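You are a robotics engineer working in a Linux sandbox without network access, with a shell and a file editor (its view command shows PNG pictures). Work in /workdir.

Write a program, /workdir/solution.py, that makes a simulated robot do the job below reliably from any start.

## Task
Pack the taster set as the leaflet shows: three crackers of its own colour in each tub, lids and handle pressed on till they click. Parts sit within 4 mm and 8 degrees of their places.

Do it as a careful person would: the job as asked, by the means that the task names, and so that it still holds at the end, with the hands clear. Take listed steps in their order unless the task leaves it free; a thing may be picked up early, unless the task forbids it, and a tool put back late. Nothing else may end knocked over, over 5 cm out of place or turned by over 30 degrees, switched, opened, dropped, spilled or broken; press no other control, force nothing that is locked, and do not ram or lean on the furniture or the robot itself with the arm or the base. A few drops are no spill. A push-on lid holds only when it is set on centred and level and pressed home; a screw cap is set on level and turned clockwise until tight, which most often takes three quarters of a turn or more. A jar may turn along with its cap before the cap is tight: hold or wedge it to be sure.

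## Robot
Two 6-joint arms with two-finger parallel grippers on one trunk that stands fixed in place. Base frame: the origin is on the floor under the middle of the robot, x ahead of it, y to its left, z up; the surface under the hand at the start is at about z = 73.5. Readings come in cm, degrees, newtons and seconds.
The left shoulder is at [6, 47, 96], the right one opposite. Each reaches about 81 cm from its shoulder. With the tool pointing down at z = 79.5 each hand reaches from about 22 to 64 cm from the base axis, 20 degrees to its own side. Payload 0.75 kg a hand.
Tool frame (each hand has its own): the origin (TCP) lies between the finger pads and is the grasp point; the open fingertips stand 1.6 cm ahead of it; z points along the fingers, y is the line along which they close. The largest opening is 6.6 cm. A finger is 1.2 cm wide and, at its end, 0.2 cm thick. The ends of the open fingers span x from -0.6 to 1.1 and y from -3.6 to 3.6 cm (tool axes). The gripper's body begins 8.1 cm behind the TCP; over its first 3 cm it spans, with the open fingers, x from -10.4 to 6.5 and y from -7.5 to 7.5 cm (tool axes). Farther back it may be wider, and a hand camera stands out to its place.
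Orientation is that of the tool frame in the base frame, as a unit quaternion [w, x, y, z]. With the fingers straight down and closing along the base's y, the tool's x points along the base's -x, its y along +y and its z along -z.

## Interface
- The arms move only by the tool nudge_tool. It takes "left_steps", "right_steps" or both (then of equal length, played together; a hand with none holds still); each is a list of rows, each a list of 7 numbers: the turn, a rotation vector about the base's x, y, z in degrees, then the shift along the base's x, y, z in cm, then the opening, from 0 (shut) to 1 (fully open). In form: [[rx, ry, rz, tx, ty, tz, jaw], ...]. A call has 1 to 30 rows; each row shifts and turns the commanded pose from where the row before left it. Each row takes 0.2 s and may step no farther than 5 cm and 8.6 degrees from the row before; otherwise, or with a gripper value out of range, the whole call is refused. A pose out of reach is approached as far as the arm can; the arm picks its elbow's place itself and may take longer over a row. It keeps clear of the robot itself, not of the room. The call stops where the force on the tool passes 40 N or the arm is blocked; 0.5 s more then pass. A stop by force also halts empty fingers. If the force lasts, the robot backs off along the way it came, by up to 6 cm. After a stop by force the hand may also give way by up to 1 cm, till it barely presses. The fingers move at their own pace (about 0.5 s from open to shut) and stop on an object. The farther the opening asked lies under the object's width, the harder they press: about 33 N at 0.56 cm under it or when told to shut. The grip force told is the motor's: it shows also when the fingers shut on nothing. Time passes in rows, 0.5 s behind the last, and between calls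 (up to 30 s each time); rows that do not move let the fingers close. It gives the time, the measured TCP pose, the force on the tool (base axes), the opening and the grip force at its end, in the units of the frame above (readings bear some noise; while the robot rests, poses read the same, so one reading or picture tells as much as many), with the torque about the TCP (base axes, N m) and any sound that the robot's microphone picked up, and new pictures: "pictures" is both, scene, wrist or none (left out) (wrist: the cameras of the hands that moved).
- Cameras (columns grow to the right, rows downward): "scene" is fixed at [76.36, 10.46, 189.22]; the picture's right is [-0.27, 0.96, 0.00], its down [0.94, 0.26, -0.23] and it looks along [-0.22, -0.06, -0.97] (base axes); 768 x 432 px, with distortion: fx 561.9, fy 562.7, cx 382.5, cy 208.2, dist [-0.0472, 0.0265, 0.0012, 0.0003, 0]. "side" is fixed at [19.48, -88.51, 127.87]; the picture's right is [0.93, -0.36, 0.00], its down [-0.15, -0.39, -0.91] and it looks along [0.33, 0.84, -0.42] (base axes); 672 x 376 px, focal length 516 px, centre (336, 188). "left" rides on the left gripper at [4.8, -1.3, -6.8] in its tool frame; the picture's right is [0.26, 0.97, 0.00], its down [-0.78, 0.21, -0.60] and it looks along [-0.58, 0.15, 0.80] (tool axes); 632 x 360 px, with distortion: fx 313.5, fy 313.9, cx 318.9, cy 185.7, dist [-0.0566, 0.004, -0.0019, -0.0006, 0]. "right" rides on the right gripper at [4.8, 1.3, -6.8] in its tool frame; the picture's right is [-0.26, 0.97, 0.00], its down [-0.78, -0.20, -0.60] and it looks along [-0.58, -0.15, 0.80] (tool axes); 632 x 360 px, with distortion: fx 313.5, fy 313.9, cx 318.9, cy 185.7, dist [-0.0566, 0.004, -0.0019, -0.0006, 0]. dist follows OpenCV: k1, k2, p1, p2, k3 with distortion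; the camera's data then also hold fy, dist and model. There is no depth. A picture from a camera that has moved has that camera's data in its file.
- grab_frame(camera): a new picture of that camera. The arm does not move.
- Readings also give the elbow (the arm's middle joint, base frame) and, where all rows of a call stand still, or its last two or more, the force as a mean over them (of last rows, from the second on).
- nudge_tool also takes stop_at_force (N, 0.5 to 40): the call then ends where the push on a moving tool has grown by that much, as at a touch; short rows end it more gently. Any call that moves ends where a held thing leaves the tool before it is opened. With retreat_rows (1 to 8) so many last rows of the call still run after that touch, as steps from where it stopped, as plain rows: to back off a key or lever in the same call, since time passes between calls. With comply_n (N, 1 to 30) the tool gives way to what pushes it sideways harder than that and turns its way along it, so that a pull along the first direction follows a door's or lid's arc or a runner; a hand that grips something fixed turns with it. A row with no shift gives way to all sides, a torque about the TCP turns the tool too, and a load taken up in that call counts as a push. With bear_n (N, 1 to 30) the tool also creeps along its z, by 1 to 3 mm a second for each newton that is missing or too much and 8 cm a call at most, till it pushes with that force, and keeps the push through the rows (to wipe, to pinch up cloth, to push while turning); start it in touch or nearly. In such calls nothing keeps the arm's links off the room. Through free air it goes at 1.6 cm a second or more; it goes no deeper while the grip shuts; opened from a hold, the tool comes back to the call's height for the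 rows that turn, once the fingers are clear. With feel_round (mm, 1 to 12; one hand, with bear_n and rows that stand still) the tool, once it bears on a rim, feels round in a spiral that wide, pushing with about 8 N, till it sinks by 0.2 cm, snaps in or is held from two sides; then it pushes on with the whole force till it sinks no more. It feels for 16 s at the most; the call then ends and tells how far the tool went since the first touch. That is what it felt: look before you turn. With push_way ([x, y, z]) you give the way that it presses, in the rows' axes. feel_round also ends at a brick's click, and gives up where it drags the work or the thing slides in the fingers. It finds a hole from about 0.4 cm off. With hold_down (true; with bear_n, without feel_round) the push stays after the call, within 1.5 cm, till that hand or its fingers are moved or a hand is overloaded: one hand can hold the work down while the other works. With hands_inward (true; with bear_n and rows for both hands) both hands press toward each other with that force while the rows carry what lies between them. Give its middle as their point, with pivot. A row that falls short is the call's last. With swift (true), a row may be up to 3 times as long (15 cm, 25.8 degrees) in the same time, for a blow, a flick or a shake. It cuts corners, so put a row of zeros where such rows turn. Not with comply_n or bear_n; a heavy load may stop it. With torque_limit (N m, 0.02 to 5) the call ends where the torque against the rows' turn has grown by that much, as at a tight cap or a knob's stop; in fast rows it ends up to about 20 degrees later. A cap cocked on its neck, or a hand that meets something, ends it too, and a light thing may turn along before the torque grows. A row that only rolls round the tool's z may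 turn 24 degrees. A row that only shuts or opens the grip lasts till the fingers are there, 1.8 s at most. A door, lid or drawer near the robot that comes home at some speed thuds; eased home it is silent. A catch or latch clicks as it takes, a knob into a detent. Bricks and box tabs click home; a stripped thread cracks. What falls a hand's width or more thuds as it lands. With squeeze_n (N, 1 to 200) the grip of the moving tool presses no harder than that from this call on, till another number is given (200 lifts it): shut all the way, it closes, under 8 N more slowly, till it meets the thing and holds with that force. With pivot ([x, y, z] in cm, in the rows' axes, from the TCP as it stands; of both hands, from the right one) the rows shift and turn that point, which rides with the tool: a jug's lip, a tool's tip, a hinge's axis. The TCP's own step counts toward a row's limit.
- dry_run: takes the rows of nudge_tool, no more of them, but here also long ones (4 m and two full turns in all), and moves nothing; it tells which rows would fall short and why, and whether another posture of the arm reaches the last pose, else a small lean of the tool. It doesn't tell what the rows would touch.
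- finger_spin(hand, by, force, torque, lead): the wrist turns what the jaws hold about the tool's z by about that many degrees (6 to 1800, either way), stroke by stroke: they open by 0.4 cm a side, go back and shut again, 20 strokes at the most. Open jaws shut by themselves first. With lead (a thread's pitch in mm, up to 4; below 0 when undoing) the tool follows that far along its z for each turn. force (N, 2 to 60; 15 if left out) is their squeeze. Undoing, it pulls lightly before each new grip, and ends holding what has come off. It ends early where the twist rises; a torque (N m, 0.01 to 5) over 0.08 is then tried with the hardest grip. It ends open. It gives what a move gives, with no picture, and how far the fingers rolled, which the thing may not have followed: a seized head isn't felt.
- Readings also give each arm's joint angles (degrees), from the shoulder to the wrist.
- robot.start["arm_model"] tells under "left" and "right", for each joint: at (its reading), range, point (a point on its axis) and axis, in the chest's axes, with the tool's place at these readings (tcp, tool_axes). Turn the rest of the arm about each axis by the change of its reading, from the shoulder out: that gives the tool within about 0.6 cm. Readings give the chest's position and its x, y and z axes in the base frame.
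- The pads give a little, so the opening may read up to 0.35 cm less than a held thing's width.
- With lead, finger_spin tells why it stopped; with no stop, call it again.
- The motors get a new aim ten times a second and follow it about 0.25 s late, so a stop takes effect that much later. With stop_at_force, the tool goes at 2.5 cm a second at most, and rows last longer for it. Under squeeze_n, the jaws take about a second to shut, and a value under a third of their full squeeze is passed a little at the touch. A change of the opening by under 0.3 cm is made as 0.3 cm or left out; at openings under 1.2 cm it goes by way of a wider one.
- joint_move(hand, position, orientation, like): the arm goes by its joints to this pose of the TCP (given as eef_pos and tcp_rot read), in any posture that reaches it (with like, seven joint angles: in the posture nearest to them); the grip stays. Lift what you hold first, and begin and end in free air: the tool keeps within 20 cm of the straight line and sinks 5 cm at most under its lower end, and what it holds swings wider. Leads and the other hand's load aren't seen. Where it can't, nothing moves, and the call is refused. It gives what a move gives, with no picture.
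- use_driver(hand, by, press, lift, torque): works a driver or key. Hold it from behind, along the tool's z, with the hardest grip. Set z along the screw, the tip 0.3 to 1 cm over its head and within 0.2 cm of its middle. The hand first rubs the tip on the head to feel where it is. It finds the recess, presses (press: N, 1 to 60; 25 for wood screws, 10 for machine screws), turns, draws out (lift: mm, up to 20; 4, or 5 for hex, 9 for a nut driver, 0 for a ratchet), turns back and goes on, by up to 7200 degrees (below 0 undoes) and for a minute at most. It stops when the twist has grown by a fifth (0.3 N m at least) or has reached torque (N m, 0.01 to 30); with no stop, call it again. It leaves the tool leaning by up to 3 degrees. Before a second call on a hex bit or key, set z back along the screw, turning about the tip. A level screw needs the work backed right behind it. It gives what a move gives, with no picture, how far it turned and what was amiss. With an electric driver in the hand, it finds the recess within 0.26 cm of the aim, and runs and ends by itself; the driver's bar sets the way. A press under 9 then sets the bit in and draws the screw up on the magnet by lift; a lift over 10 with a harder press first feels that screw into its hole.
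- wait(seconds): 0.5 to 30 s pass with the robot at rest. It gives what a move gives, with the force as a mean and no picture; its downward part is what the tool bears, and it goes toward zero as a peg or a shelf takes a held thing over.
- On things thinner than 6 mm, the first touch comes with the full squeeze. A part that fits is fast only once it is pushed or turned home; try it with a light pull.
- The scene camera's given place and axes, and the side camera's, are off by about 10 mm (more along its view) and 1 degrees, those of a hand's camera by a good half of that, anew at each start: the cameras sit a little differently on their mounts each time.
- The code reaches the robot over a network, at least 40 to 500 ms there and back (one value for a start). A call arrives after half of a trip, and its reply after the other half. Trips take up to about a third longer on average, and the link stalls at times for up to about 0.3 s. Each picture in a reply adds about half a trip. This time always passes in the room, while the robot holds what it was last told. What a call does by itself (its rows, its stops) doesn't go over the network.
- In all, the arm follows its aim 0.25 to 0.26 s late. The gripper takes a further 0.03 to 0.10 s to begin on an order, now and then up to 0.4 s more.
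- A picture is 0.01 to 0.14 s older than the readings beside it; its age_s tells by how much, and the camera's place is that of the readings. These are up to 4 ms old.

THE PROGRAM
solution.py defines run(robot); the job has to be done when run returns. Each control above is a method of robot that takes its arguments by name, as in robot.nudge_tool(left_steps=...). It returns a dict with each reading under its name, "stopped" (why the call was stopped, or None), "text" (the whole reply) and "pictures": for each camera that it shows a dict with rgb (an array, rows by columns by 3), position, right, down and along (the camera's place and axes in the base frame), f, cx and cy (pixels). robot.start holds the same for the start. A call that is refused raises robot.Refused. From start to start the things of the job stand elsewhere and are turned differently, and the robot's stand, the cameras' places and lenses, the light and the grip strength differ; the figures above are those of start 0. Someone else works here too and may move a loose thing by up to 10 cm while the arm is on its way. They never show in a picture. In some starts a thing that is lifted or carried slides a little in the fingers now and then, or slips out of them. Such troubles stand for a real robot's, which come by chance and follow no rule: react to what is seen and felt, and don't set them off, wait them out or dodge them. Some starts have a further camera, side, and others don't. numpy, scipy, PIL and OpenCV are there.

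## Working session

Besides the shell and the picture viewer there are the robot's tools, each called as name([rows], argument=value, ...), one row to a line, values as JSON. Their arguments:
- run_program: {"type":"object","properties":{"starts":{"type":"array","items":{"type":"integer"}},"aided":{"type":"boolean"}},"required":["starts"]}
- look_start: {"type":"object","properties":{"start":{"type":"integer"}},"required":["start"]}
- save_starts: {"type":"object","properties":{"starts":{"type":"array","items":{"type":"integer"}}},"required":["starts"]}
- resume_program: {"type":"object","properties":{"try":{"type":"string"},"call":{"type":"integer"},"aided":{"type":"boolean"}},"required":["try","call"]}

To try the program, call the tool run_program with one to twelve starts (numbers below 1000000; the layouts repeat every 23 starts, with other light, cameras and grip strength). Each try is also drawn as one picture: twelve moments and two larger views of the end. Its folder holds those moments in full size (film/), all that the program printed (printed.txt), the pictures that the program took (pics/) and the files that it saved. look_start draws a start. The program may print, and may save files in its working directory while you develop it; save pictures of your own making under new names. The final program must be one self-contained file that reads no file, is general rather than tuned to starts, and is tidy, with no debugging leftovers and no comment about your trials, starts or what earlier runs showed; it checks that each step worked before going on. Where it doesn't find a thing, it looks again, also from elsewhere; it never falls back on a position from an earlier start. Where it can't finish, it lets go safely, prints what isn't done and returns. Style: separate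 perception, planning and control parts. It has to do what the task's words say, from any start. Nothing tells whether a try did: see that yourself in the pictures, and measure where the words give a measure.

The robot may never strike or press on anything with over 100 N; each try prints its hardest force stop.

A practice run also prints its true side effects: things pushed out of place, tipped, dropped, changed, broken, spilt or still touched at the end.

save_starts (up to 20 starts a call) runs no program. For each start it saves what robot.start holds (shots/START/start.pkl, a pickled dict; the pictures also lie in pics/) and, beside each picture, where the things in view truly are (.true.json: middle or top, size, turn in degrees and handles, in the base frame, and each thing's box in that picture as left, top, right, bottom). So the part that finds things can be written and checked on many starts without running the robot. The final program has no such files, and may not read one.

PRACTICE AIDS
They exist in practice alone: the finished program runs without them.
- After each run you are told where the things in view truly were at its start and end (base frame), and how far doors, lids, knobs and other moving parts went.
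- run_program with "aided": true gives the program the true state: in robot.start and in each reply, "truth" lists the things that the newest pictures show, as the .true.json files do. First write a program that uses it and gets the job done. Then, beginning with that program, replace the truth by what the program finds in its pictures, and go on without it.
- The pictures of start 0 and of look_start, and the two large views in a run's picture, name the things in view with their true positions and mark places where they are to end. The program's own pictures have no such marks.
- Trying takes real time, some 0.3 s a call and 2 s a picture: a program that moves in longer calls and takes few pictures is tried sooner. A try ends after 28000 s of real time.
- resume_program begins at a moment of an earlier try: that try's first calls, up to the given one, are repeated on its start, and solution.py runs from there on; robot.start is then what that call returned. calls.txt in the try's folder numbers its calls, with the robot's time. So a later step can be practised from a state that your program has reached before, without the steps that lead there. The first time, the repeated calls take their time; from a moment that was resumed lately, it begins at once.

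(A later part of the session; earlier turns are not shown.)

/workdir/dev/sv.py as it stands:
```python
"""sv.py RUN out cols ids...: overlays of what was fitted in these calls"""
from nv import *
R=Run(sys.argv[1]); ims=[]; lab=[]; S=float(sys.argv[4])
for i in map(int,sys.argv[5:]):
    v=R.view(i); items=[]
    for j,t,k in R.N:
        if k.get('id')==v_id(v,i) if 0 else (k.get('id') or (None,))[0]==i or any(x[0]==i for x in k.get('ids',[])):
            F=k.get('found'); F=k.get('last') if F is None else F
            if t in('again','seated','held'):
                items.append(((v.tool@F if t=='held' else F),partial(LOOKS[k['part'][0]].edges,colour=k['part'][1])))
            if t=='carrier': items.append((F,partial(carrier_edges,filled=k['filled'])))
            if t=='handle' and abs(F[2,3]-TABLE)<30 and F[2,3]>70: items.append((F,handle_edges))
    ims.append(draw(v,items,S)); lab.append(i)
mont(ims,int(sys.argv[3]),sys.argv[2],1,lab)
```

run_program(starts=[2303,3156,4014,4867,5706,6568,7422,8274,9126,9980,10832,11661], aided=true)

```text
start 2303: the program ran to its end; ended at 777 s after 388 calls; force stops 0; side effects: none; picture: runs/026_start2303/film.png
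truly, at the start (base frame, cm): pink tub carrier middle [45.4, 13.1, 74.7], turned 174.0 degrees; green taster tub middle [43.7, -32.6, 77.1], turned 169.0 degrees; green wheel cracker middle [43.3, 36.8, 74.7], turned -114.0 degrees; green wheel cracker middle [52.6, 27.7, 74.7], turned 159.0 degrees; green wheel cracker middle [51.6, 45.6, 74.7], turned -69.0 degrees; orange taster tub middle [49.3, 1.6, 77.1], turned -83.0 degrees; orange wheel cracker middle [47.5, 26.1, 74.7], turned -78.0 degrees; orange wheel cracker middle [46.6, 43.8, 74.7], turned 105.0 degrees; orange wheel cracker middle [55.6, 35.1, 74.7], turned 89.0 degrees; red taster tub middle [56.2, -9.1, 77.1], turned 132.0 degrees; red wheel cracker middle [41.4, 41.5, 74.7], turned 102.0 degrees; red wheel cracker middle [50.4, 33.4, 74.7], turned 4.0 degrees; red wheel cracker middle [53.6, 40.1, 74.7], turned -169.0 degrees; green taster lid middle [47.1, -41.7, 74.1], turned -176.0 degrees; orange taster lid middle [54.2, -21.9, 74.1], turned 34.0 degrees; red taster lid middle [59.7, -32.1, 74.1], turned 144.0 degrees
truly, at the end (base frame, cm): pink tub carrier middle [28.9, 3.0, 74.7], turned 90.0 degrees; green taster tub middle [28.9, -4.1, 77.8], turned -150.0 degrees; green wheel cracker middle [28.4, -4.5, 77.1], turned -124.0 degrees; green wheel cracker middle [29.1, -3.8, 75.4], turned 105.0 degrees; green wheel cracker middle [29.3, -3.5, 78.7], turned -129.0 degrees; orange taster tub middle [29.0, 3.0, 77.8], turned -111.0 degrees; orange wheel cracker middle [28.5, 3.1, 75.4], turned -113.0 degrees; orange wheel cracker middle [29.1, 2.9, 78.7], turned 48.0 degrees; orange wheel cracker middle [28.9, 3.3, 77.1], turned -5.0 degrees; red taster tub middle [28.9, 10.1,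 77.8], turned 176.0 degrees; red wheel cracker middle [29.7, 10.0, 77.6], turned 108.0 degrees; red wheel cracker middle [29.4, 10.3, 75.4], turned -45.0 degrees; red wheel cracker middle [28.0, 9.7, 77.3], turned 108.0 degrees; green taster lid middle [28.9, -4.1, 81.2], turned -121.0 degrees; orange taster lid middle [29.0, 3.0, 81.2], turned 73.0 degrees; red taster lid middle [28.9, 10.1, 81.2], turned -164.0 degrees
[388] The taster set is packed.
[388] real s 900 cpu 28

start 3156: the program ran to its end; ended at 1042 s after 469 calls; force stops 0; side effects: none; picture: runs/026_start3156/film.png
truly, at the start (base frame, cm): pink tub carrier middle [41.2, -6.8, 74.7], turned -176.0 degrees; green taster tub middle [64.3, -12.2, 77.1], turned 146.0 degrees; green wheel cracker middle [50.6, 39.3, 74.7], turned -122.0 degrees; green wheel cracker middle [58.5, 29.0, 74.7], turned 151.0 degrees; green wheel cracker middle [60.1, 46.9, 74.7], turned -77.0 degrees; orange taster tub middle [52.1, -41.0, 77.1], turned 174.0 degrees; orange wheel cracker middle [53.2, 28.1, 74.7], turned -86.0 degrees; orange wheel cracker middle [54.9, 45.7, 74.7], turned 97.0 degrees; orange wheel cracker middle [62.6, 35.9, 74.7], turned 81.0 degrees; red taster tub middle [48.1, 13.7, 77.1], turned 129.0 degrees; red wheel cracker middle [49.4, 44.2, 74.7], turned 94.0 degrees; red wheel cracker middle [57.2, 34.9, 74.7], turned -4.0 degrees; red wheel cracker middle [61.3, 41.1, 74.7], turned -177.0 degrees; green taster lid middle [73.2, -22.8, 74.1], turned 39.0 degrees; orange taster lid middle [53.4, -24.4, 74.1], turned 169.0 degrees; red taster lid middle [67.7, -33.1, 74.1], turned -24.0 degrees
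truly, at the end (base frame, cm): pink tub carrier middle [29.3, 2.7, 74.7], turned -90.0 degrees; green taster tub middle [29.3, 10.0, 77.8], turned 173.0 degrees; green wheel cracker middle [28.5, 10.5, 78.5], turned -143.0 degrees; green wheel cracker middle [29.1, 9.8, 75.4], turned 133.0 degrees; green wheel cracker middle [29.8, 9.7, 77.1], turned -8.0 degrees; orange taster tub middle [29.3, 2.6, 77.8], turned -128.0 degrees; orange wheel cracker middle [28.7, 2.5, 78.1], turned -128.0 degrees; orange wheel cracker middle [29.2, 1.8, 76.1], turned 3.0 degrees; orange wheel cracker middle [29.6, 3.5, 76.0], turned -11.0 degrees; red taster tub middle [29.2, -4.4, 77.8], turned 103.0 degrees; red wheel cracker middle [29.7, -4.6, 78.2], turned 47.0 degrees; red wheel cracker middle [28.4, -4.1, 76.4], turned -97.0 degrees; red wheel cracker middle [30.0, -4.6, 75.9], turned 124.0 degrees; green taster lid middle [29.3, 10.0, 81.2], turned 111.0 degrees; orange taster lid middle [29.3, 2.6, 81.2], turned -149.0 degrees; red taster lid middle [29.2, -4.4, 81.2], turned 26.0 degrees
[54] Packing the green tub: the carrier is not where it was.
[101] !! MOVED red taster tub [48.1, 13.7, 77.1] 129.0 [43.5, 20.6, 77.1] 129.0 0
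[101] Packing the red tub: the red tub is not where it was.
[331] Packing the green lid: the green lid does not lie on its tub.
[469] The taster set is packed.
[469] real s 1150 cpu 39

start 4014: the program ran to its end; ended at 702 s after 383 calls; force stops 0; side effects: none; picture: runs/026_start4014/film.png
truly, at the start (base frame, cm): pink tub carrier middle [54.8, -3.5, 74.7], turned -84.0 degrees; green taster tub middle [35.3, -21.6, 77.1], turned -74.0 degrees; green wheel cracker middle [41.3, 29.0, 74.7], turned -130.0 degrees; green wheel cracker middle [47.7, 17.7, 74.7], turned 142.0 degrees; green wheel cracker middle [51.8, 35.1, 74.7], turned -86.0 degrees; orange taster tub middle [50.1, -41.8, 77.1], turned 57.0 degrees; orange wheel cracker middle [42.3, 17.5, 74.7], turned -94.0 degrees; orange wheel cracker middle [46.5, 34.8, 74.7], turned 89.0 degrees; orange wheel cracker middle [52.7, 23.9, 74.7], turned 72.0 degrees; red taster tub middle [40.9, -8.6, 77.1], turned 153.0 degrees; red wheel cracker middle [40.8, 34.0, 74.7], turned 86.0 degrees; red wheel cracker middle [47.2, 23.7, 74.7], turned -12.0 degrees; red wheel cracker middle [52.1, 29.3, 74.7], turned 175.0 degrees; green taster lid middle [61.2, -40.7, 74.1], turned -93.0 degrees; orange taster lid middle [73.7, -29.4, 74.1], turned -171.0 degrees; red taster lid middle [55.3, -28.4, 74.1], turned -123.0 degrees
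truly, at the end (base frame, cm): pink tub carrier middle [29.2, 3.2, 74.7], turned -90.0 degrees; green taster tub middle [29.1, 10.4, 77.8], turned -60.0 degrees; green wheel cracker middle [29.5, 11.2, 76.0], turned 13.0 degrees; green wheel cracker middle [28.8, 9.6, 76.0], turned 113.0 degrees; green wheel cracker middle [28.7, 10.3, 78.1], turned -132.0 degrees; orange taster tub middle [29.2, 3.2, 77.8], turned 121.0 degrees; orange wheel cracker middle [28.8, 2.9, 75.4], turned -128.0 degrees; orange wheel cracker middle [28.8, 2.8, 78.7], turned 47.0 degrees; orange wheel cracker middle [29.8, 3.3, 77.1], turned 20.0 degrees; red taster tub middle [29.2, -3.9, 77.8], turned 165.0 degrees; red wheel cracker middle [30.0, -4.6, 78.2], turned 51.0 degrees; red wheel cracker middle [28.6, -3.4, 77.0], turned 175.0 degrees; red wheel cracker middle [29.5, -4.3, 75.4], turned 161.0 degrees; green taster lid middle [29.1, 10.4, 81.2], turned -33.0 degrees; orange taster lid middle [29.2, 3.2, 81.2], turned -72.0 degrees; red taster lid middle [29.2, -3.9, 81.2], turned -85.0 degrees
[383] The taster set is packed.
[383] real s 844 cpu 24

start 4867: the program ran to its end; ended at 1041 s after 434 calls; force stops 0; side effects: none; picture: runs/026_start4867/film.png
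truly, at the start (base frame, cm): pink tub carrier middle [54.8, -1.2, 74.7], turned -89.0 degrees; green taster tub middle [70.9, -30.8, 77.1], turned 28.0 degrees; green wheel cracker middle [53.1, 38.5, 74.7], turned -138.0 degrees; green wheel cracker middle [57.9, 26.5, 74.7], turned 134.0 degrees; green wheel cracker middle [64.3, 43.2, 74.7], turned -93.0 degrees; orange taster tub middle [66.5, -19.8, 77.1], turned 37.0 degrees; orange wheel cracker middle [52.5, 27.1, 74.7], turned -102.0 degrees; orange wheel cracker middle [59.0, 43.6, 74.7], turned 81.0 degrees; orange wheel cracker middle [63.7, 32.0, 74.7], turned 65.0 degrees; red taster tub middle [57.8, -21.8, 77.1], turned -107.0 degrees; red wheel cracker middle [53.3, 43.6, 74.7], turned 78.0 degrees; red wheel cracker middle [58.2, 32.5, 74.7], turned -20.0 degrees; red wheel cracker middle [63.9, 37.3, 74.7], turned 167.0 degrees; green taster lid middle [51.6, -30.8, 74.1], turned 21.0 degrees; orange taster lid middle [43.2, -0.9, 74.1], turned 32.0 degrees; red taster lid middle [44.8, -20.5, 74.1], turned -32.0 degrees
truly, at the end (base frame, cm): pink tub carrier middle [29.9, 5.0, 74.7], turned -91.0 degrees; green taster tub middle [30.2, 12.1, 77.8], turned 81.0 degrees; green wheel cracker middle [29.8, 12.5, 75.4], turned -146.0 degrees; green wheel cracker middle [30.8, 11.3, 77.3], turned 47.0 degrees; green wheel cracker middle [29.7, 12.9, 77.6], turned -159.0 degrees; orange taster tub middle [30.0, 5.1, 77.8], turned 89.0 degrees; orange wheel cracker middle [30.0, 4.6, 75.4], turned -144.0 degrees; orange wheel cracker middle [30.2, 4.2, 78.5], turned 22.0 degrees; orange wheel cracker middle [29.8, 5.7, 77.1], turned -8.0 degrees; red taster tub middle [29.7, -2.2, 77.8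], turned -72.0 degrees; red wheel cracker middle [30.2, -2.0, 75.4], turned 17.0 degrees; red wheel cracker middle [30.4, -2.2, 78.7], turned -71.0 degrees; red wheel cracker middle [29.2, -2.3, 77.1], turned 112.0 degrees; green taster lid middle [30.2, 12.1, 81.2], turned 100.0 degrees; orange taster lid middle [30.0, 5.1, 81.2], turned 47.0 degrees; red taster lid middle [29.7, -2.2, 81.2], turned -1.0 degrees
[253] Packing the green lid: the green tub is not in its socket.
[341] Packing the green lid: the green tub is not in its socket.
[434] The taster set is packed.
[434] real s 1139 cpu 33

start 5706: the program ran to its end; ended at 815 s after 367 calls; force stops 0; side effects: none; picture: runs/026_start5706/film.png
truly, at the start (base frame, cm): pink tub carrier middle [56.3, 2.2, 74.7], turned -90.0 degrees; green taster tub middle [57.0, -27.7, 77.1], turned 166.0 degrees; green wheel cracker middle [51.9, 37.4, 74.7], turned -131.0 degrees; green wheel cracker middle [58.1, 26.0, 74.7], turned 141.0 degrees; green wheel cracker middle [62.5, 43.4, 74.7], turned -87.0 degrees; orange taster tub middle [38.5, -12.7, 77.1], turned 55.0 degrees; orange wheel cracker middle [52.7, 26.0, 74.7], turned -95.0 degrees; orange wheel cracker middle [57.1, 43.1, 74.7], turned 88.0 degrees; orange wheel cracker middle [63.2, 32.2, 74.7], turned 71.0 degrees; red taster tub middle [45.0, 5.6, 77.1], turned -104.0 degrees; red wheel cracker middle [51.5, 42.5, 74.7], turned 85.0 degrees; red wheel cracker middle [57.7, 32.1, 74.7], turned -13.0 degrees; red wheel cracker middle [62.7, 37.5, 74.7], turned 174.0 degrees; green taster lid middle [59.4, -36.5, 74.1], turned -2.0 degrees; orange taster lid middle [57.2, -19.0, 74.1], turned -131.0 degrees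; red taster lid middle [39.0, -22.8, 74.1], turned -151.0 degrees
truly, at the end (base frame, cm): pink tub carrier middle [31.2, 3.0, 74.7], turned -103.0 degrees; green taster tub middle [33.0, 10.0, 77.8], turned -147.0 degrees; green wheel cracker middle [32.4, 10.0, 77.1], turned -62.0 degrees; green wheel cracker middle [33.5, 10.0, 75.4], turned 96.0 degrees; green wheel cracker middle [33.8, 10.2, 78.5], turned -113.0 degrees; orange taster tub middle [31.3, 3.0, 77.8], turned 73.0 degrees; orange wheel cracker middle [31.2, 3.1, 75.4], turned -130.0 degrees; orange wheel cracker middle [31.1, 2.1, 78.6], turned 12.0 degrees; orange wheel cracker middle [31.6, 3.5, 77.1], turned 57.0 degrees; red taster tub middle [29.7, -3.9, 77.8], turned -124.0 degrees; red wheel cracker middle [28.7, -4.3, 78.8], turned -69.0 degrees; red wheel cracker middle [29.6, -3.8, 75.4], turned -65.0 degrees; red wheel cracker middle [30.3, -3.7, 77.1], turned 96.0 degrees; green taster lid middle [33.0, 10.0, 81.2], turned 40.0 degrees; orange taster lid middle [31.3, 3.0, 81.2], turned -97.0 degrees; red taster lid middle [29.7, -3.9, 81.2], turned -129.0 degrees
[367] The taster set is packed.
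[367] real s 951 cpu 22

start 6568: the program ran to its end; ended at 898 s after 456 calls; force stops 0; side effects: none; picture: runs/026_start6568/film.png
truly, at the start (base frame, cm): pink tub carrier middle [48.0, 7.1, 74.7], turned 166.0 degrees; green taster tub middle [48.0, -27.0, 77.1], turned -109.0 degrees; green wheel cracker middle [54.1, 40.5, 74.7], turned -139.0 degrees; green wheel cracker middle [58.7, 28.4, 74.7], turned 133.0 degrees; green wheel cracker middle [65.5, 45.0, 74.7], turned -95.0 degrees; orange taster tub middle [49.3, -42.6, 77.1], turned -132.0 degrees; orange wheel cracker middle [53.4, 29.1, 74.7], turned -103.0 degrees; orange wheel cracker middle [60.2, 45.4, 74.7], turned 80.0 degrees; orange wheel cracker middle [64.6, 33.8, 74.7], turned 63.0 degrees; red taster tub middle [45.2, -11.8, 77.1], turned 145.0 degrees; red wheel cracker middle [54.5, 45.6, 74.7], turned 77.0 degrees; red wheel cracker middle [59.2, 34.4, 74.7], turned -21.0 degrees; red wheel cracker middle [64.9, 39.1, 74.7], turned 166.0 degrees; green taster lid middle [71.9, -32.0, 74.1], turned 122.0 degrees; orange taster lid middle [57.4, -6.8, 74.1], turned 162.0 degrees; red taster lid middle [66.4, -18.7, 74.1], turned -160.0 degrees
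truly, at the end (base frame, cm): pink tub carrier middle [28.6, 2.5, 74.7], turned 89.0 degrees; green taster tub middle [28.6, -4.6, 77.8], turned -72.0 degrees; green wheel cracker middle [28.4, -3.6, 76.8], turned -172.0 degrees; green wheel cracker middle [28.7, -5.4, 75.8], turned -49.0 degrees; green wheel cracker middle [28.0, -5.2, 78.2], turned -158.0 degrees; orange taster tub middle [28.5, 2.6, 77.8], turned -72.0 degrees; orange wheel cracker middle [28.5, 2.5, 75.4], turned -142.0 degrees; orange wheel cracker middle [28.9, 3.1, 78.7], turned 22.0 degrees; orange wheel cracker middle [28.1, 2.2, 77.1], turned 2.0 degrees; red taster tub middle [28.9, 9.7, 77.8], turned 173.0 degrees; red wheel cracker middle [29.4, 8.7, 78.8], turned 26.0 degrees; red wheel cracker middle [29.0, 9.8, 75.4], turned -101.0 degrees; red wheel cracker middle [28.6, 10.2, 77.1], turned 179.0 degrees; green taster lid middle [79.5, -34.7, 74.1], turned 123.0 degrees; orange taster lid middle [28.5, 2.6, 81.2], turned -171.0 degrees; red taster lid middle [28.9, 9.7, 81.2], turned -118.0 degrees
[329] !! MOVED green taster lid [71.9, -32.0, 74.1] 122.0 [77.6, -34.0, 74.1] 122.0 0
[329] Packing the green lid: there is no way to move the green lid.
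[330] !! MOVED green taster lid [77.6, -34.0, 74.1] 122.0 [79.5, -34.7, 74.1] 123.0 0
[361] Packing the green lid: the green lid is not to be seen.
[392] Packing the green lid: the green lid is not to be seen.
[423] Packing the green lid: the green lid is not to be seen.
[456] Not done. Not packed: green lid, pink handle.
[456] real s 981 cpu 36

start 7422: the program ran to its end; ended at 733 s after 381 calls; force stops 0; side effects: none; picture: runs/026_start7422/film.png
truly, at the start (base frame, cm): pink tub carrier middle [52.8, 0.4, 74.7], turned -102.0 degrees; green taster tub middle [59.0, -36.1, 77.1], turned 113.0 degrees; green wheel cracker middle [44.8, 34.2, 74.7], turned -133.0 degrees; green wheel cracker middle [50.6, 22.7, 74.7], turned 139.0 degrees; green wheel cracker middle [55.6, 39.9, 74.7], turned -88.0 degrees; orange taster tub middle [41.3, -39.0, 77.1], turned -119.0 degrees; orange wheel cracker middle [45.3, 22.8, 74.7], turned -97.0 degrees; orange wheel cracker middle [50.3, 39.8, 74.7], turned 86.0 degrees; orange wheel cracker middle [56.0, 28.7, 74.7], turned 70.0 degrees; red taster tub middle [34.6, -13.9, 77.1], turned -13.0 degrees; red wheel cracker middle [44.6, 39.3, 74.7], turned 83.0 degrees; red wheel cracker middle [50.4, 28.7, 74.7], turned -15.0 degrees; red wheel cracker middle [55.6, 34.0, 74.7], turned 172.0 degrees; green taster lid middle [70.9, -38.7, 74.1], turned 1.0 degrees; orange taster lid middle [57.3, -19.7, 74.1], turned -112.0 degrees; red taster lid middle [70.6, -29.7, 74.1], turned 100.0 degrees
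truly, at the end (base frame, cm): pink tub carrier middle [30.9, 6.1, 74.7], turned -90.0 degrees; green taster tub middle [31.0, 13.3, 77.8], turned -178.0 degrees; green wheel cracker middle [31.0, 13.4, 78.2], turned -132.0 degrees; green wheel cracker middle [31.8, 13.0, 76.0], turned -114.0 degrees; green wheel cracker middle [30.1, 13.4, 76.0], turned -107.0 degrees; orange taster tub middle [30.8, 6.2, 77.8], turned -66.0 degrees; orange wheel cracker middle [31.3, 6.6, 77.1], turned -116.0 degrees; orange wheel cracker middle [30.1, 5.7, 78.5], turned 5.0 degrees; orange wheel cracker middle [31.0, 5.8, 75.4], turned -109.0 degrees; red taster tub middle [30.8, -1.0, 77.8], turned 6.0 degrees; red wheel cracker middle [31.9, -1.3, 78.9], turned 72.0 degrees; red wheel cracker middle [30.5, -0.9, 75.4], turned -65.0 degrees; red wheel cracker middle [30.3, -0.8, 77.1], turned 60.0 degrees; green taster lid middle [31.0, 13.3, 81.2], turned 61.0 degrees; orange taster lid middle [30.8, 6.2, 81.2], turned -75.0 degrees; red taster lid middle [30.8, -1.0, 81.2], turned 171.0 degrees
[381] The taster set is packed.
[381] real s 850 cpu 24

start 8274: the program ran to its end; ended at 741 s after 361 calls; force stops 0; side effects: none; picture: runs/026_start8274/film.png
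truly, at the start (base frame, cm): pink tub carrier middle [46.0, 1.9, 74.7], turned -16.0 degrees; green taster tub middle [55.2, -19.6, 77.1], turned 29.0 degrees; green wheel cracker middle [51.0, 39.2, 74.7], turned -151.0 degrees; green wheel cracker middle [53.0, 26.4, 74.7], turned 122.0 degrees; green wheel cracker middle [63.0, 41.2, 74.7], turned -106.0 degrees; orange taster tub middle [35.6, -21.4, 77.1], turned 111.0 degrees; orange wheel cracker middle [48.0, 28.1, 74.7], turned -115.0 degrees; orange wheel cracker middle [57.9, 42.7, 74.7], turned 68.0 degrees; orange wheel cracker middle [59.9, 30.4, 74.7], turned 52.0 degrees; red taster tub middle [51.9, 14.8, 77.1], turned 3.0 degrees; red wheel cracker middle [52.4, 44.1, 74.7], turned 65.0 degrees; red wheel cracker middle [54.7, 32.2, 74.7], turned -33.0 degrees; red wheel cracker middle [61.3, 35.6, 74.7], turned 154.0 degrees; green taster lid middle [55.4, -34.3, 74.1], turned -21.0 degrees; orange taster lid middle [64.7, -19.5, 74.1], turned -69.0 degrees; red taster lid middle [67.9, -35.8, 74.1], turned -148.0 degrees
truly, at the end (base frame, cm): pink tub carrier middle [28.8, 2.9, 74.7], turned -91.0 degrees; green taster tub middle [28.9, 10.2, 77.8], turned 69.0 degrees; green wheel cracker middle [29.5, 9.6, 78.5], turned 99.0 degrees; green wheel cracker middle [28.7, 9.7, 75.4], turned 77.0 degrees; green wheel cracker middle [28.4, 10.6, 77.1], turned -156.0 degrees; orange taster tub middle [28.9, 2.9, 77.8], turned 136.0 degrees; orange wheel cracker middle [27.9, 2.8, 76.0], turned -87.0 degrees; orange wheel cracker middle [29.3, 2.5, 78.1], turned 142.0 degrees; orange wheel cracker middle [29.8, 2.9, 76.0], turned 95.0 degrees; red taster tub middle [28.6, -4.3, 77.8],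 turned -30.0 degrees; red wheel cracker middle [28.2, -4.8, 78.7], turned -7.0 degrees; red wheel cracker middle [29.0, -4.4, 75.4], turned -43.0 degrees; red wheel cracker middle [28.0, -4.4, 77.1], turned 42.0 degrees; green taster lid middle [28.9, 10.2, 81.2], turned 33.0 degrees; orange taster lid middle [28.9, 2.9, 81.2], turned -29.0 degrees; red taster lid middle [28.6, -4.3, 81.2], turned -95.0 degrees
[361] The taster set is packed.
[361] real s 884 cpu 22

start 9126: the program ran to its end; ended at 761 s after 372 calls; force stops 0; side effects: none; picture: runs/026_start9126/film.png
truly, at the start (base frame, cm): pink tub carrier middle [44.1, 14.0, 74.7], turned 4.0 degrees; green taster tub middle [58.5, -23.9, 77.1], turned -174.0 degrees; green wheel cracker middle [42.9, 36.8, 74.7], turned -107.0 degrees; green wheel cracker middle [53.3, 29.1, 74.7], turned 166.0 degrees; green wheel cracker middle [50.1, 46.7, 74.7], turned -62.0 degrees; orange taster tub middle [42.0, -14.0, 77.1], turned -119.0 degrees; orange wheel cracker middle [48.4, 26.8, 74.7], turned -70.0 degrees; orange wheel cracker middle [45.3, 44.2, 74.7], turned 112.0 degrees; orange wheel cracker middle [55.4, 36.8, 74.7], turned 96.0 degrees; red taster tub middle [51.8, -1.6, 77.1], turned -155.0 degrees; red wheel cracker middle [40.5, 41.3, 74.7], turned 109.0 degrees; red wheel cracker middle [50.4, 34.4, 74.7], turned 12.0 degrees; red wheel cracker middle [52.7, 41.4, 74.7], turned -162.0 degrees; green taster lid middle [70.7, -41.0, 74.1], turned 80.0 degrees; orange taster lid middle [48.4, -37.7, 74.1], turned 150.0 degrees; red taster lid middle [74.7, -30.0, 74.1], turned -64.0 degrees
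truly, at the end (base frame, cm): pink tub carrier middle [29.1, 2.8, 74.7], turned -90.0 degrees; green taster tub middle [29.2, 10.0, 77.8], turned -118.0 degrees; green wheel cracker middle [28.3, 10.1, 77.6], turned -90.0 degrees; green wheel cracker middle [29.1, 10.4, 75.4], turned -43.0 degrees; green wheel cracker middle [30.2, 9.9, 77.4], turned -97.0 degrees; orange taster tub middle [29.1, 2.7, 77.8], turned -97.0 degrees; orange wheel cracker middle [28.6, 2.6, 75.4], turned -112.0 degrees; orange wheel cracker middle [28.1, 2.6, 79.1], turned 102.0 degrees; orange wheel cracker middle [29.7, 2.6, 77.1], turned 63.0 degrees; red taster tub middle [29.1, -4.3, 77.8], turned -111.0 degrees; red wheel cracker middle [29.2, -3.7, 77.1], turned -114.0 degrees; red wheel cracker middle [28.7, -4.7, 75.4], turned -24.0 degrees; red wheel cracker middle [29.2, -5.2, 78.5], turned 144.0 degrees; green taster lid middle [29.2, 10.0, 81.2], turned 142.0 degrees; orange taster lid middle [29.1, 2.7, 81.2], turned -157.0 degrees; red taster lid middle [29.1, -4.3, 81.2], turned 56.0 degrees
[44] !! MOVED red taster tub [51.8, -1.6, 77.1] -155.0 [56.0, -6.0, 77.1] -145.0 0
[372] The taster set is packed.
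[372] real s 877 cpu 23

start 9980: the program ran to its end; ended at 697 s after 371 calls; force stops 0; side effects: none; picture: runs/026_start9980/film.png
truly, at the start (base frame, cm): pink tub carrier middle [55.7, 1.2, 74.7], turned -95.0 degrees; green taster tub middle [40.8, -5.8, 77.1], turned 173.0 degrees; green wheel cracker middle [52.1, 39.0, 74.7], turned -135.0 degrees; green wheel cracker middle [57.5, 27.3, 74.7], turned 138.0 degrees; green wheel cracker middle [63.0, 44.3, 74.7], turned -90.0 degrees; orange taster tub middle [35.3, -22.4, 77.1], turned 68.0 degrees; orange wheel cracker middle [52.2, 27.5, 74.7], turned -98.0 degrees; orange wheel cracker middle [57.7, 44.4, 74.7], turned 84.0 degrees; orange wheel cracker middle [63.1, 33.1, 74.7], turned 68.0 degrees; red taster tub middle [46.2, -35.9, 77.1], turned -53.0 degrees; red wheel cracker middle [52.0, 44.1, 74.7], turned 81.0 degrees; red wheel cracker middle [57.5, 33.3, 74.7], turned -17.0 degrees; red wheel cracker middle [62.9, 38.4, 74.7], turned 170.0 degrees; green taster lid middle [44.7, -24.0, 74.1], turned 26.0 degrees; orange taster lid middle [52.8, -45.6, 74.1], turned -12.0 degrees; red taster lid middle [60.3, -23.5, 74.1], turned 34.0 degrees
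truly, at the end (base frame, cm): pink tub carrier middle [27.3, 6.2, 74.7], turned 89.0 degrees; green taster tub middle [27.3, -1.1, 77.8], turned -171.0 degrees; green wheel cracker middle [27.2, -1.3, 78.1], turned -137.0 degrees; green wheel cracker middle [27.0, -0.2, 76.0], turned -22.0 degrees; green wheel cracker middle [27.6, -1.9, 76.0], turned -150.0 degrees; orange taster tub middle [27.4, 6.2, 77.8], turned 96.0 degrees; orange wheel cracker middle [27.1, 5.8, 75.4], turned -148.0 degrees; orange wheel cracker middle [27.2, 5.3, 78.5], turned 4.0 degrees; orange wheel cracker middle [27.5, 7.0, 77.1], turned -69.0 degrees; red taster tub middle [27.4, 13.5, 77.8], turned 50.0 degrees; red wheel cracker middle [28.3, 13.9, 78.8], turned 59.0 degrees; red wheel cracker middle [27.8, 13.7, 75.4], turned -64.0 degrees; red wheel cracker middle [26.9, 13.1, 77.1], turned -170.0 degrees; green taster lid middle [27.3, -1.1, 81.2], turned 60.0 degrees; orange taster lid middle [27.4, 6.2, 81.2], turned 54.0 degrees; red taster lid middle [27.4, 13.5, 81.2], turned 82.0 degrees
[371] The taster set is packed.
[371] real s 819 cpu 22

start 10832: the program ran to its end; ended at 739 s after 376 calls; force stops 0; side effects: none; picture: runs/026_start10832/film.png
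truly, at the start (base frame, cm): pink tub carrier middle [46.8, 8.3, 74.7], turned 165.0 degrees; green taster tub middle [55.2, -28.6, 77.1], turned 59.0 degrees; green wheel cracker middle [47.8, 35.0, 74.7], turned -137.0 degrees; green wheel cracker middle [52.8, 23.0, 74.7], turned 136.0 degrees; green wheel cracker middle [58.9, 39.9, 74.7], turned -92.0 degrees; orange taster tub middle [38.0, -24.5, 77.1], turned 130.0 degrees; orange wheel cracker middle [47.5, 23.5, 74.7], turned -101.0 degrees; orange wheel cracker middle [53.6, 40.1, 74.7], turned 82.0 degrees; orange wheel cracker middle [58.5, 28.7, 74.7], turned 66.0 degrees; red taster tub middle [40.7, -9.8, 77.1], turned 27.0 degrees; red wheel cracker middle [47.9, 40.0, 74.7], turned 79.0 degrees; red wheel cracker middle [53.0, 29.1, 74.7], turned -19.0 degrees; red wheel cracker middle [58.6, 34.0, 74.7], turned 168.0 degrees; green taster lid middle [52.9, -5.9, 74.1], turned -103.0 degrees; orange taster lid middle [57.4, -14.7, 74.1], turned 104.0 degrees; red taster lid middle [73.3, -37.9, 74.1], turned 82.0 degrees
truly, at the end (base frame, cm): pink tub carrier middle [29.3, 2.9, 74.7], turned 91.0 degrees; green taster tub middle [29.2, -4.3, 77.8], turned 99.0 degrees; green wheel cracker middle [29.2, -4.9, 77.1], turned -56.0 degrees; green wheel cracker middle [29.7, -4.2, 75.4], turned 84.0 degrees; green wheel cracker middle [28.2, -3.9, 79.2], turned -82.0 degrees; orange taster tub middle [29.2, 3.0, 77.8], turned 165.0 degrees; orange wheel cracker middle [28.9, 2.9, 75.4], turned -131.0 degrees; orange wheel cracker middle [29.3, 2.9, 78.7], turned 28.0 degrees; orange wheel cracker middle [29.6, 2.6, 77.1], turned 112.0 degrees; red taster tub middle [29.1, 10.2, 77.8],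 turned 48.0 degrees; red wheel cracker middle [29.4, 9.3, 77.6], turned 14.0 degrees; red wheel cracker middle [29.1, 11.2, 77.3], turned -3.0 degrees; red wheel cracker middle [29.0, 9.7, 75.4], turned 148.0 degrees; green taster lid middle [29.2, -4.3, 81.2], turned -82.0 degrees; orange taster lid middle [29.2, 3.0, 81.2], turned 138.0 degrees; red taster lid middle [29.1, 10.2, 81.2], turned 146.0 degrees
[26] !! MOVED pink tub carrier [46.8, 8.3, 74.7] 165.0 [41.4, 8.6, 74.7] 165.0 0
[27] !! MOVED pink tub carrier [41.4, 8.6, 74.7] 165.0 [39.4, 8.7, 74.7] 164.0 0
[376] The taster set is packed.
[376] real s 869 cpu 27

start 11661: the program ran to its end; ended at 774 s after 302 calls; force stops 0; side effects: none; picture: runs/026_start11661/film.png
truly, at the start (base frame, cm): pink tub carrier middle [59.4, 6.0, 74.7], turned 86.0 degrees; green taster tub middle [62.2, -13.9, 77.1], turned 137.0 degrees; green wheel cracker middle [51.0, 42.8, 74.7], turned -126.0 degrees; green wheel cracker middle [58.2, 32.0, 74.7], turned 147.0 degrees; green wheel cracker middle [61.0, 49.7, 74.7], turned -81.0 degrees; orange taster tub middle [52.6, -31.6, 77.1], turned 73.0 degrees; orange wheel cracker middle [52.9, 31.5, 74.7], turned -90.0 degrees; orange wheel cracker middle [55.7, 48.9, 74.7], turned 93.0 degrees; orange wheel cracker middle [62.8, 38.6, 74.7], turned 77.0 degrees; red taster tub middle [38.0, -17.9, 77.1], turned 106.0 degrees; red wheel cracker middle [50.2, 47.8, 74.7], turned 90.0 degrees; red wheel cracker middle [57.3, 38.0, 74.7], turned -8.0 degrees; red wheel cracker middle [61.8, 43.9, 74.7], turned 179.0 degrees; green taster lid middle [72.2, -38.8, 74.1], turned -146.0 degrees; orange taster lid middle [46.1, -12.7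, 74.1], turned -84.0 degrees; red taster lid middle [63.5, -26.7, 74.1], turned 80.0 degrees
truly, at the end (base frame, cm): pink tub carrier middle [59.4, 6.0, 74.7], turned 86.0 degrees; green taster tub middle [62.2, -13.9, 77.1], turned 137.0 degrees; green wheel cracker middle [51.0, 42.8, 74.7], turned -126.0 degrees; green wheel cracker middle [58.2, 32.0, 74.7], turned 147.0 degrees; green wheel cracker middle [61.0, 49.7, 74.7], turned -81.0 degrees; orange taster tub middle [52.6, -31.6, 77.1], turned 73.0 degrees; orange wheel cracker middle [52.9, 31.5, 74.7], turned -90.0 degrees; orange wheel cracker middle [55.7, 48.9, 74.7], turned 93.0 degrees; orange wheel cracker middle [62.8, 38.6, 74.7], turned 77.0 degrees; red taster tub middle [38.0, -17.9, 77.1], turned 106.0 degrees; red wheel cracker middle [50.2, 47.8, 74.7], turned 90.0 degrees; red wheel cracker middle [57.3, 38.0, 74.7], turned -8.0 degrees; red wheel cracker middle [61.8, 43.9, 74.7], turned 179.0 degrees; green taster lid middle [72.2, -38.8, 74.1], turned -146.0 degrees; orange taster lid middle [46.1, -12.7, 74.1], turned -84.0 degrees; red taster lid middle [63.5, -26.7, 74.1], turned 80.0 degrees
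[29] Packing the red tub: the carrier is not where it was.
[51] Packing the orange tub: the carrier is not where it was.
[73] Packing the green tub: the carrier is not where it was.
[96] Packing the red tub: the carrier is not where it was.
[118] Packing the orange tub: the carrier is not where it was.
[142] Packing the green tub: the carrier is not where it was.
[167] Packing the red tub: the carrier is not where it was.
[191] Packing the orange tub: the carrier is not where it was.
[213] Packing the green tub: the carrier is not where it was.
[235] Packing the red tub: the carrier is not where it was.
[260] Packing the orange tub: the carrier is not where it was.
[282] Packing the green tub: the carrier is not where it was.
[302] Not done. Not packed: green tub, orange tub, red tub, green cracker, orange cracker, red cracker, green cracker, orange crac
[302] real s 765 cpu 98
```

```bash
cd /workdir; sed -n 12,30p runs/026_start11661/dbg.txt | cut -c1-170; echo; grep -n "" runs/026_start3156/dbg.txt | sed -n 14,36p | cut -c1-170; grep -B6 -A3 "does not lie" runs/026_start3156/dbg.txt | cut -c1-170; echo; grep -B4 -A1 "not in its socket" runs/026_start4867/dbg.txt | cut -c1-170; cd dev; python sv.py 26_11661 ../v/a.png 2 1 27 29; python sv.py 26_3156 ../v/b.png 2 1 54 331; python sv.py 26_4867 ../v/c.png 2 1 253 341; python -c "
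import cv2,numpy as np
cv2.imwrite('../v/a.png',np.vstack([cv2.imread('../v/%s.png'%c) for c in 'abc']))"
```

```text
[18] calibrated right [ 0.42  0.07 -0.28 -0.05 -1.29  0.17] [ 0.   -0.   -0.01  0.11 -0.01 -0.  ] res [0.5 0.8 0.7 0.4 0.5 0.3 0.6 0.4 0.7 0.8]
[24] stock green tub ([62.7, -13.4], 0.7); orange tub ([53.2, -31.3], 0.7); red tub ([38.5, -17.6], 0.6); green cracker ([58.2, 32.7], 0.7); orange cracker ([52.8, 32.0],
[24] CHECKPOINT red tub
[24]   plan left cost 5.1 lean 25 az 4>31
[24]   plan left cost 5.1 lean 25 az 4>31
[26]   carrier [ 0.    0.07  0.06 -0.   -0.29  0.21] (126 0.52) Terr [0.3  0.55 0.06] tilt 0
[29]   carrier None (80 0.45) Terr [0.3  0.55 0.  ] tilt 0
[29] Packing the red tub: the carrier is not where it was.
[47]   carrier [ 0.05  0.04  0.01 -0.09 -0.13 -1.37] (345 0.98) Terr [0.25 0.44 0.01] tilt 0
[47]   seated green tub [-0.53 -0.17 -0.01  0.01 -0.05 -0.  ] False (31 0.18) Terr [-3.5  12.95  0.69] tilt 0
[47]   seated green tub [-0.31 -0.06 -0.   -0.11 -0.05 -0.  ] False (32 0.22) Terr [-3.28 13.07  0.7 ] tilt 0
[47]   seated orange tub [-0.24  0.14 -0.01 -0.01  0.19 -0.  ] False (34 0.19) Terr [ 6.81 38.18  0.69] tilt 0
[47]   seated orange tub [-0.45  0.29 -0.01 -0.27 -0.04 -0.  ] False (41 0.23) Terr [ 6.6  38.33  0.69] tilt 0
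[47]   seated red tub [ 0.45 -0.02  0.01  0.02  0.18  0.  ] False (17 0.17) Terr [22.53 31.54  0.71] tilt 0
[47]   seated red tub [-0.44 -0.96 -0.02  0.4  -0.5  -0.  ] False (35 0.20) Terr [21.64 30.6   0.68] tilt 0
[47] stock green tub ([62.7, -13.5], 0.6); orange tub ([53.2, -31.3], 0.7); red tub ([38.5, -17.6], 0.6); green cracker ([58.1, 32.7], 0.7); orange cracker ([62.6, 39.3],
[47]   IN []
[47] CHECKPOINT orange tub
[47]   plan left cost 5.1 lean 25 az 4>31

14:[24] CHECKPOINT green tub
15:[24]   plan right cost 0.3 lean 5 az -35>35
16:[24]   plan right cost 0.3 lean 5 az -35>35
17:[25]   carrier [-0.1   0.04  0.04  0.12  0.04 -0.05] (255 0.92) Terr [-0.55  0.37  0.04] tilt 0
18:[27]   carrier [-0.02 -0.02  0.06  0.14  0.1  -0.04] (244 0.91) Terr [-0.57  0.35  0.06] tilt 0
19:[30]   grip 5.66 23.5 at [-0.12 -0.35 -0.28 -0.7   0.33 -0.02]
20:[33]   let go pink carrier [28.77  2.99 73.58] F [-4.3, -8.9, 6.1] w 5.66
21:[35]   carrier [-0.2  -0.02  0.03  0.03  0.33 -0.19] (409 0.95) Terr [-0.44  0.31  0.03] tilt 0
22:[36]   carrier [-0.   -0.03  0.01  0.13  0.22  0.03] (417 0.95) Terr [-0.44  0.28  0.01] tilt 0
23:[37]   carrier [ 0.    0.07  0.01  0.03 -0.2  -0.01] (389 0.98) Terr [-0.44  0.35  0.01] tilt 0
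24:[38]   carrier [-0.03  0.06  0.    0.13  0.51  0.01] (370 0.97) Terr [-0.46  0.36  0.  ] tilt 0
25:[38] calibrated right [-1.03 -0.73  0.56  3.48  1.01  1.5 ] [ 0.    0.02 -0.02  0.04 -0.03  0.  ] res [1.3 0.5 1.5 1.4 1.3 0.8 1.  0.7 0.3 0.5 1.4 0.5 1.4]
26:[40]   carrier [-0.02 -0.04 -0.06 -0.11  0.09  0.14] (417 0.94) Terr [-0.49  0.25 -0.06] tilt 0
27:[41]   carrier [ 0.02  0.04 -0.07  0.    0.24  0.19] (327 0.94) Terr [-0.53  0.36 -0.07] tilt 0
28:[42]   carrier [-0.    0.01 -0.09  0.09 -0.31  0.07] (398 0.98) Terr [-0.53  0.33 -0.09] tilt 0
29:[42] calibrated left [-0.16 -0.82  0.57  0.84  1.62  0.09] [ 0.   -0.    0.06  0.28 -0.07  0.  ] res [1.3 0.6 1.4 1.4 1.8 0.8 1.1 0.6 0.3 0.6 1.4 0.5 1.5 0.8 1.  1.4]
30:[42]   plan right cost 2.8 lean 32 az 0>12
31:[44]   find green tub [-0.22  0.11 -0.02] (153 0.87) Terr [-0.51  0.46  0.08] tilt 0
32:[49]   find green tub [ 0.   -0.05 -0.01] (131 0.91) Terr [-0.51  0.41  0.07] tilt 0
33:[53]   grip 4.77 10.1 at [ 0.12  0.07 -0.1  -0.08 -0.11  0.17]
34:[54]   held [-0.19 -0.04  0.08  0.34 -0.85 -0.21] (94 0.71) Terr [-0.77 -0.83  1.2 ] tilt 20
35:[54]   carrier None (24 0.39) Terr [-0.53  0.33  0.  ] tilt 0
36:[54] Packing the green tub: the carrier is not where it was.
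[326]   arrive 8 [0.08 0.22 0.2 ] [ 0.09 -0.17 -0.04]
[327]   held [ 0.01  0.01 -0.03  0.06  0.17 -0.06] (54 0.93) Terr [-0.57  0.24  0.19] tilt 0
[329]      press [ 0.04 -0.1   0.15] [-0.9, -2.0, 9.2] 
[329]      press [ 0.04 -0.11  0.17] [5.8, 8.5, -2.8] 
[329]   let go green lid [28.59 10.23 80.84] F [5.8, 8.5, -2.8] w 5.7
[331]   on tub green lid [0.04 0.08 0.02 0.06 0.21 0.  ] False (20 1.00) Terr [-0.6   0.55 -0.03] tilt 0
[331] Packing the green lid: the green lid does not lie on its tub.
[349]   carrier [ 0.29 -0.08 -0.02 -0.02  0.6  -0.02] (161 0.98) Terr [-0.51  0.32 -0.02] tilt 0
[349]   on tub green lid [-0.28  0.08  0.07 -0.05 -0.22 -0.  ] True (55 0.77) Terr [-0.74  0.53 -0.01] tilt 0
[349]   on tub orange lid [-0.45 -0.02 -0.02 -0.26 -0.1  -0.  ] False (12 0.17) Terr [-25.16  27.5    7.1 ] tilt 0

[249]   find green lid [-0.04 -0.01 -0.03] (66 0.94) Terr [1.12 0.75 0.4 ] tilt 0
[252]   grip 5.7 13.1 at [ 0.04 -0.15  0.04  0.19 -0.27 -0.4 ]
[253]   held [-0.01 -0.   -0.04  0.33 -0.59 -0.16] (59 1.00) Terr [ 0.13 -0.29 -0.94] tilt 9
[253]   seated green tub [ 0.22 -0.29  0.   -0.26  0.16 -0.  ] False (14 0.16) Terr [0.88 0.47 0.  ] tilt 0
[253] Packing the green lid: the green tub is not in its socket.
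[254]   held [-0.03 -0.02  0.05 -0.32 -0.56  0.14] (53 0.90) Terr [0.58 0.63 0.69] tilt 12
--
[337]   find green lid [ 0.   -0.    0.01] (62 0.94) Terr [1.12 0.67 0.41] tilt 0
[340]   grip 5.7 12.8 at [ 0.07 -0.08  0.05 -0.    0.   -0.34]
[341]   held [-0.17 -0.01  0.05  0.67 -0.49 -0.3 ] (58 0.98) Terr [ 0.12 -0.36 -1.3 ] tilt 9
[341]   seated green tub [ 0.25 -0.45 -0.   -0.06  0.05  0.  ] False (12 0.14) Terr [ 0.92  0.2  -0.  ] tilt 0
[341] Packing the green lid: the green tub is not in its socket.
[342]   held [-0.02 -0.02  0.05 -0.29 -0.49  0.12] (52 0.88) Terr [0.65 0.59 0.64] tilt 12Traceback (most recent call last):
  File "/workdir/dev/sv.py", line 5, in <module>
    v=R.view(i); items=[]
  File "/workdir/dev/nv.py", line 9, in view
    if isinstance(id,int): id=[k for k in s.cal if k[0]==id][0]
                              ~~~~~~~~~~~~~~~~~~~~~~~~~~~~~~^^^
IndexError: list index out of range
```

```bash
cd /workdir/dev; python sv.py 26_11661 ../v/a.png 2 1 26 29; python -c "
import cv2,numpy as np
cv2.imwrite('../v/a.png',np.vstack([cv2.imread('../v/%s.png'%c) for c in 'abc']))"
```

```text
(no output)
```

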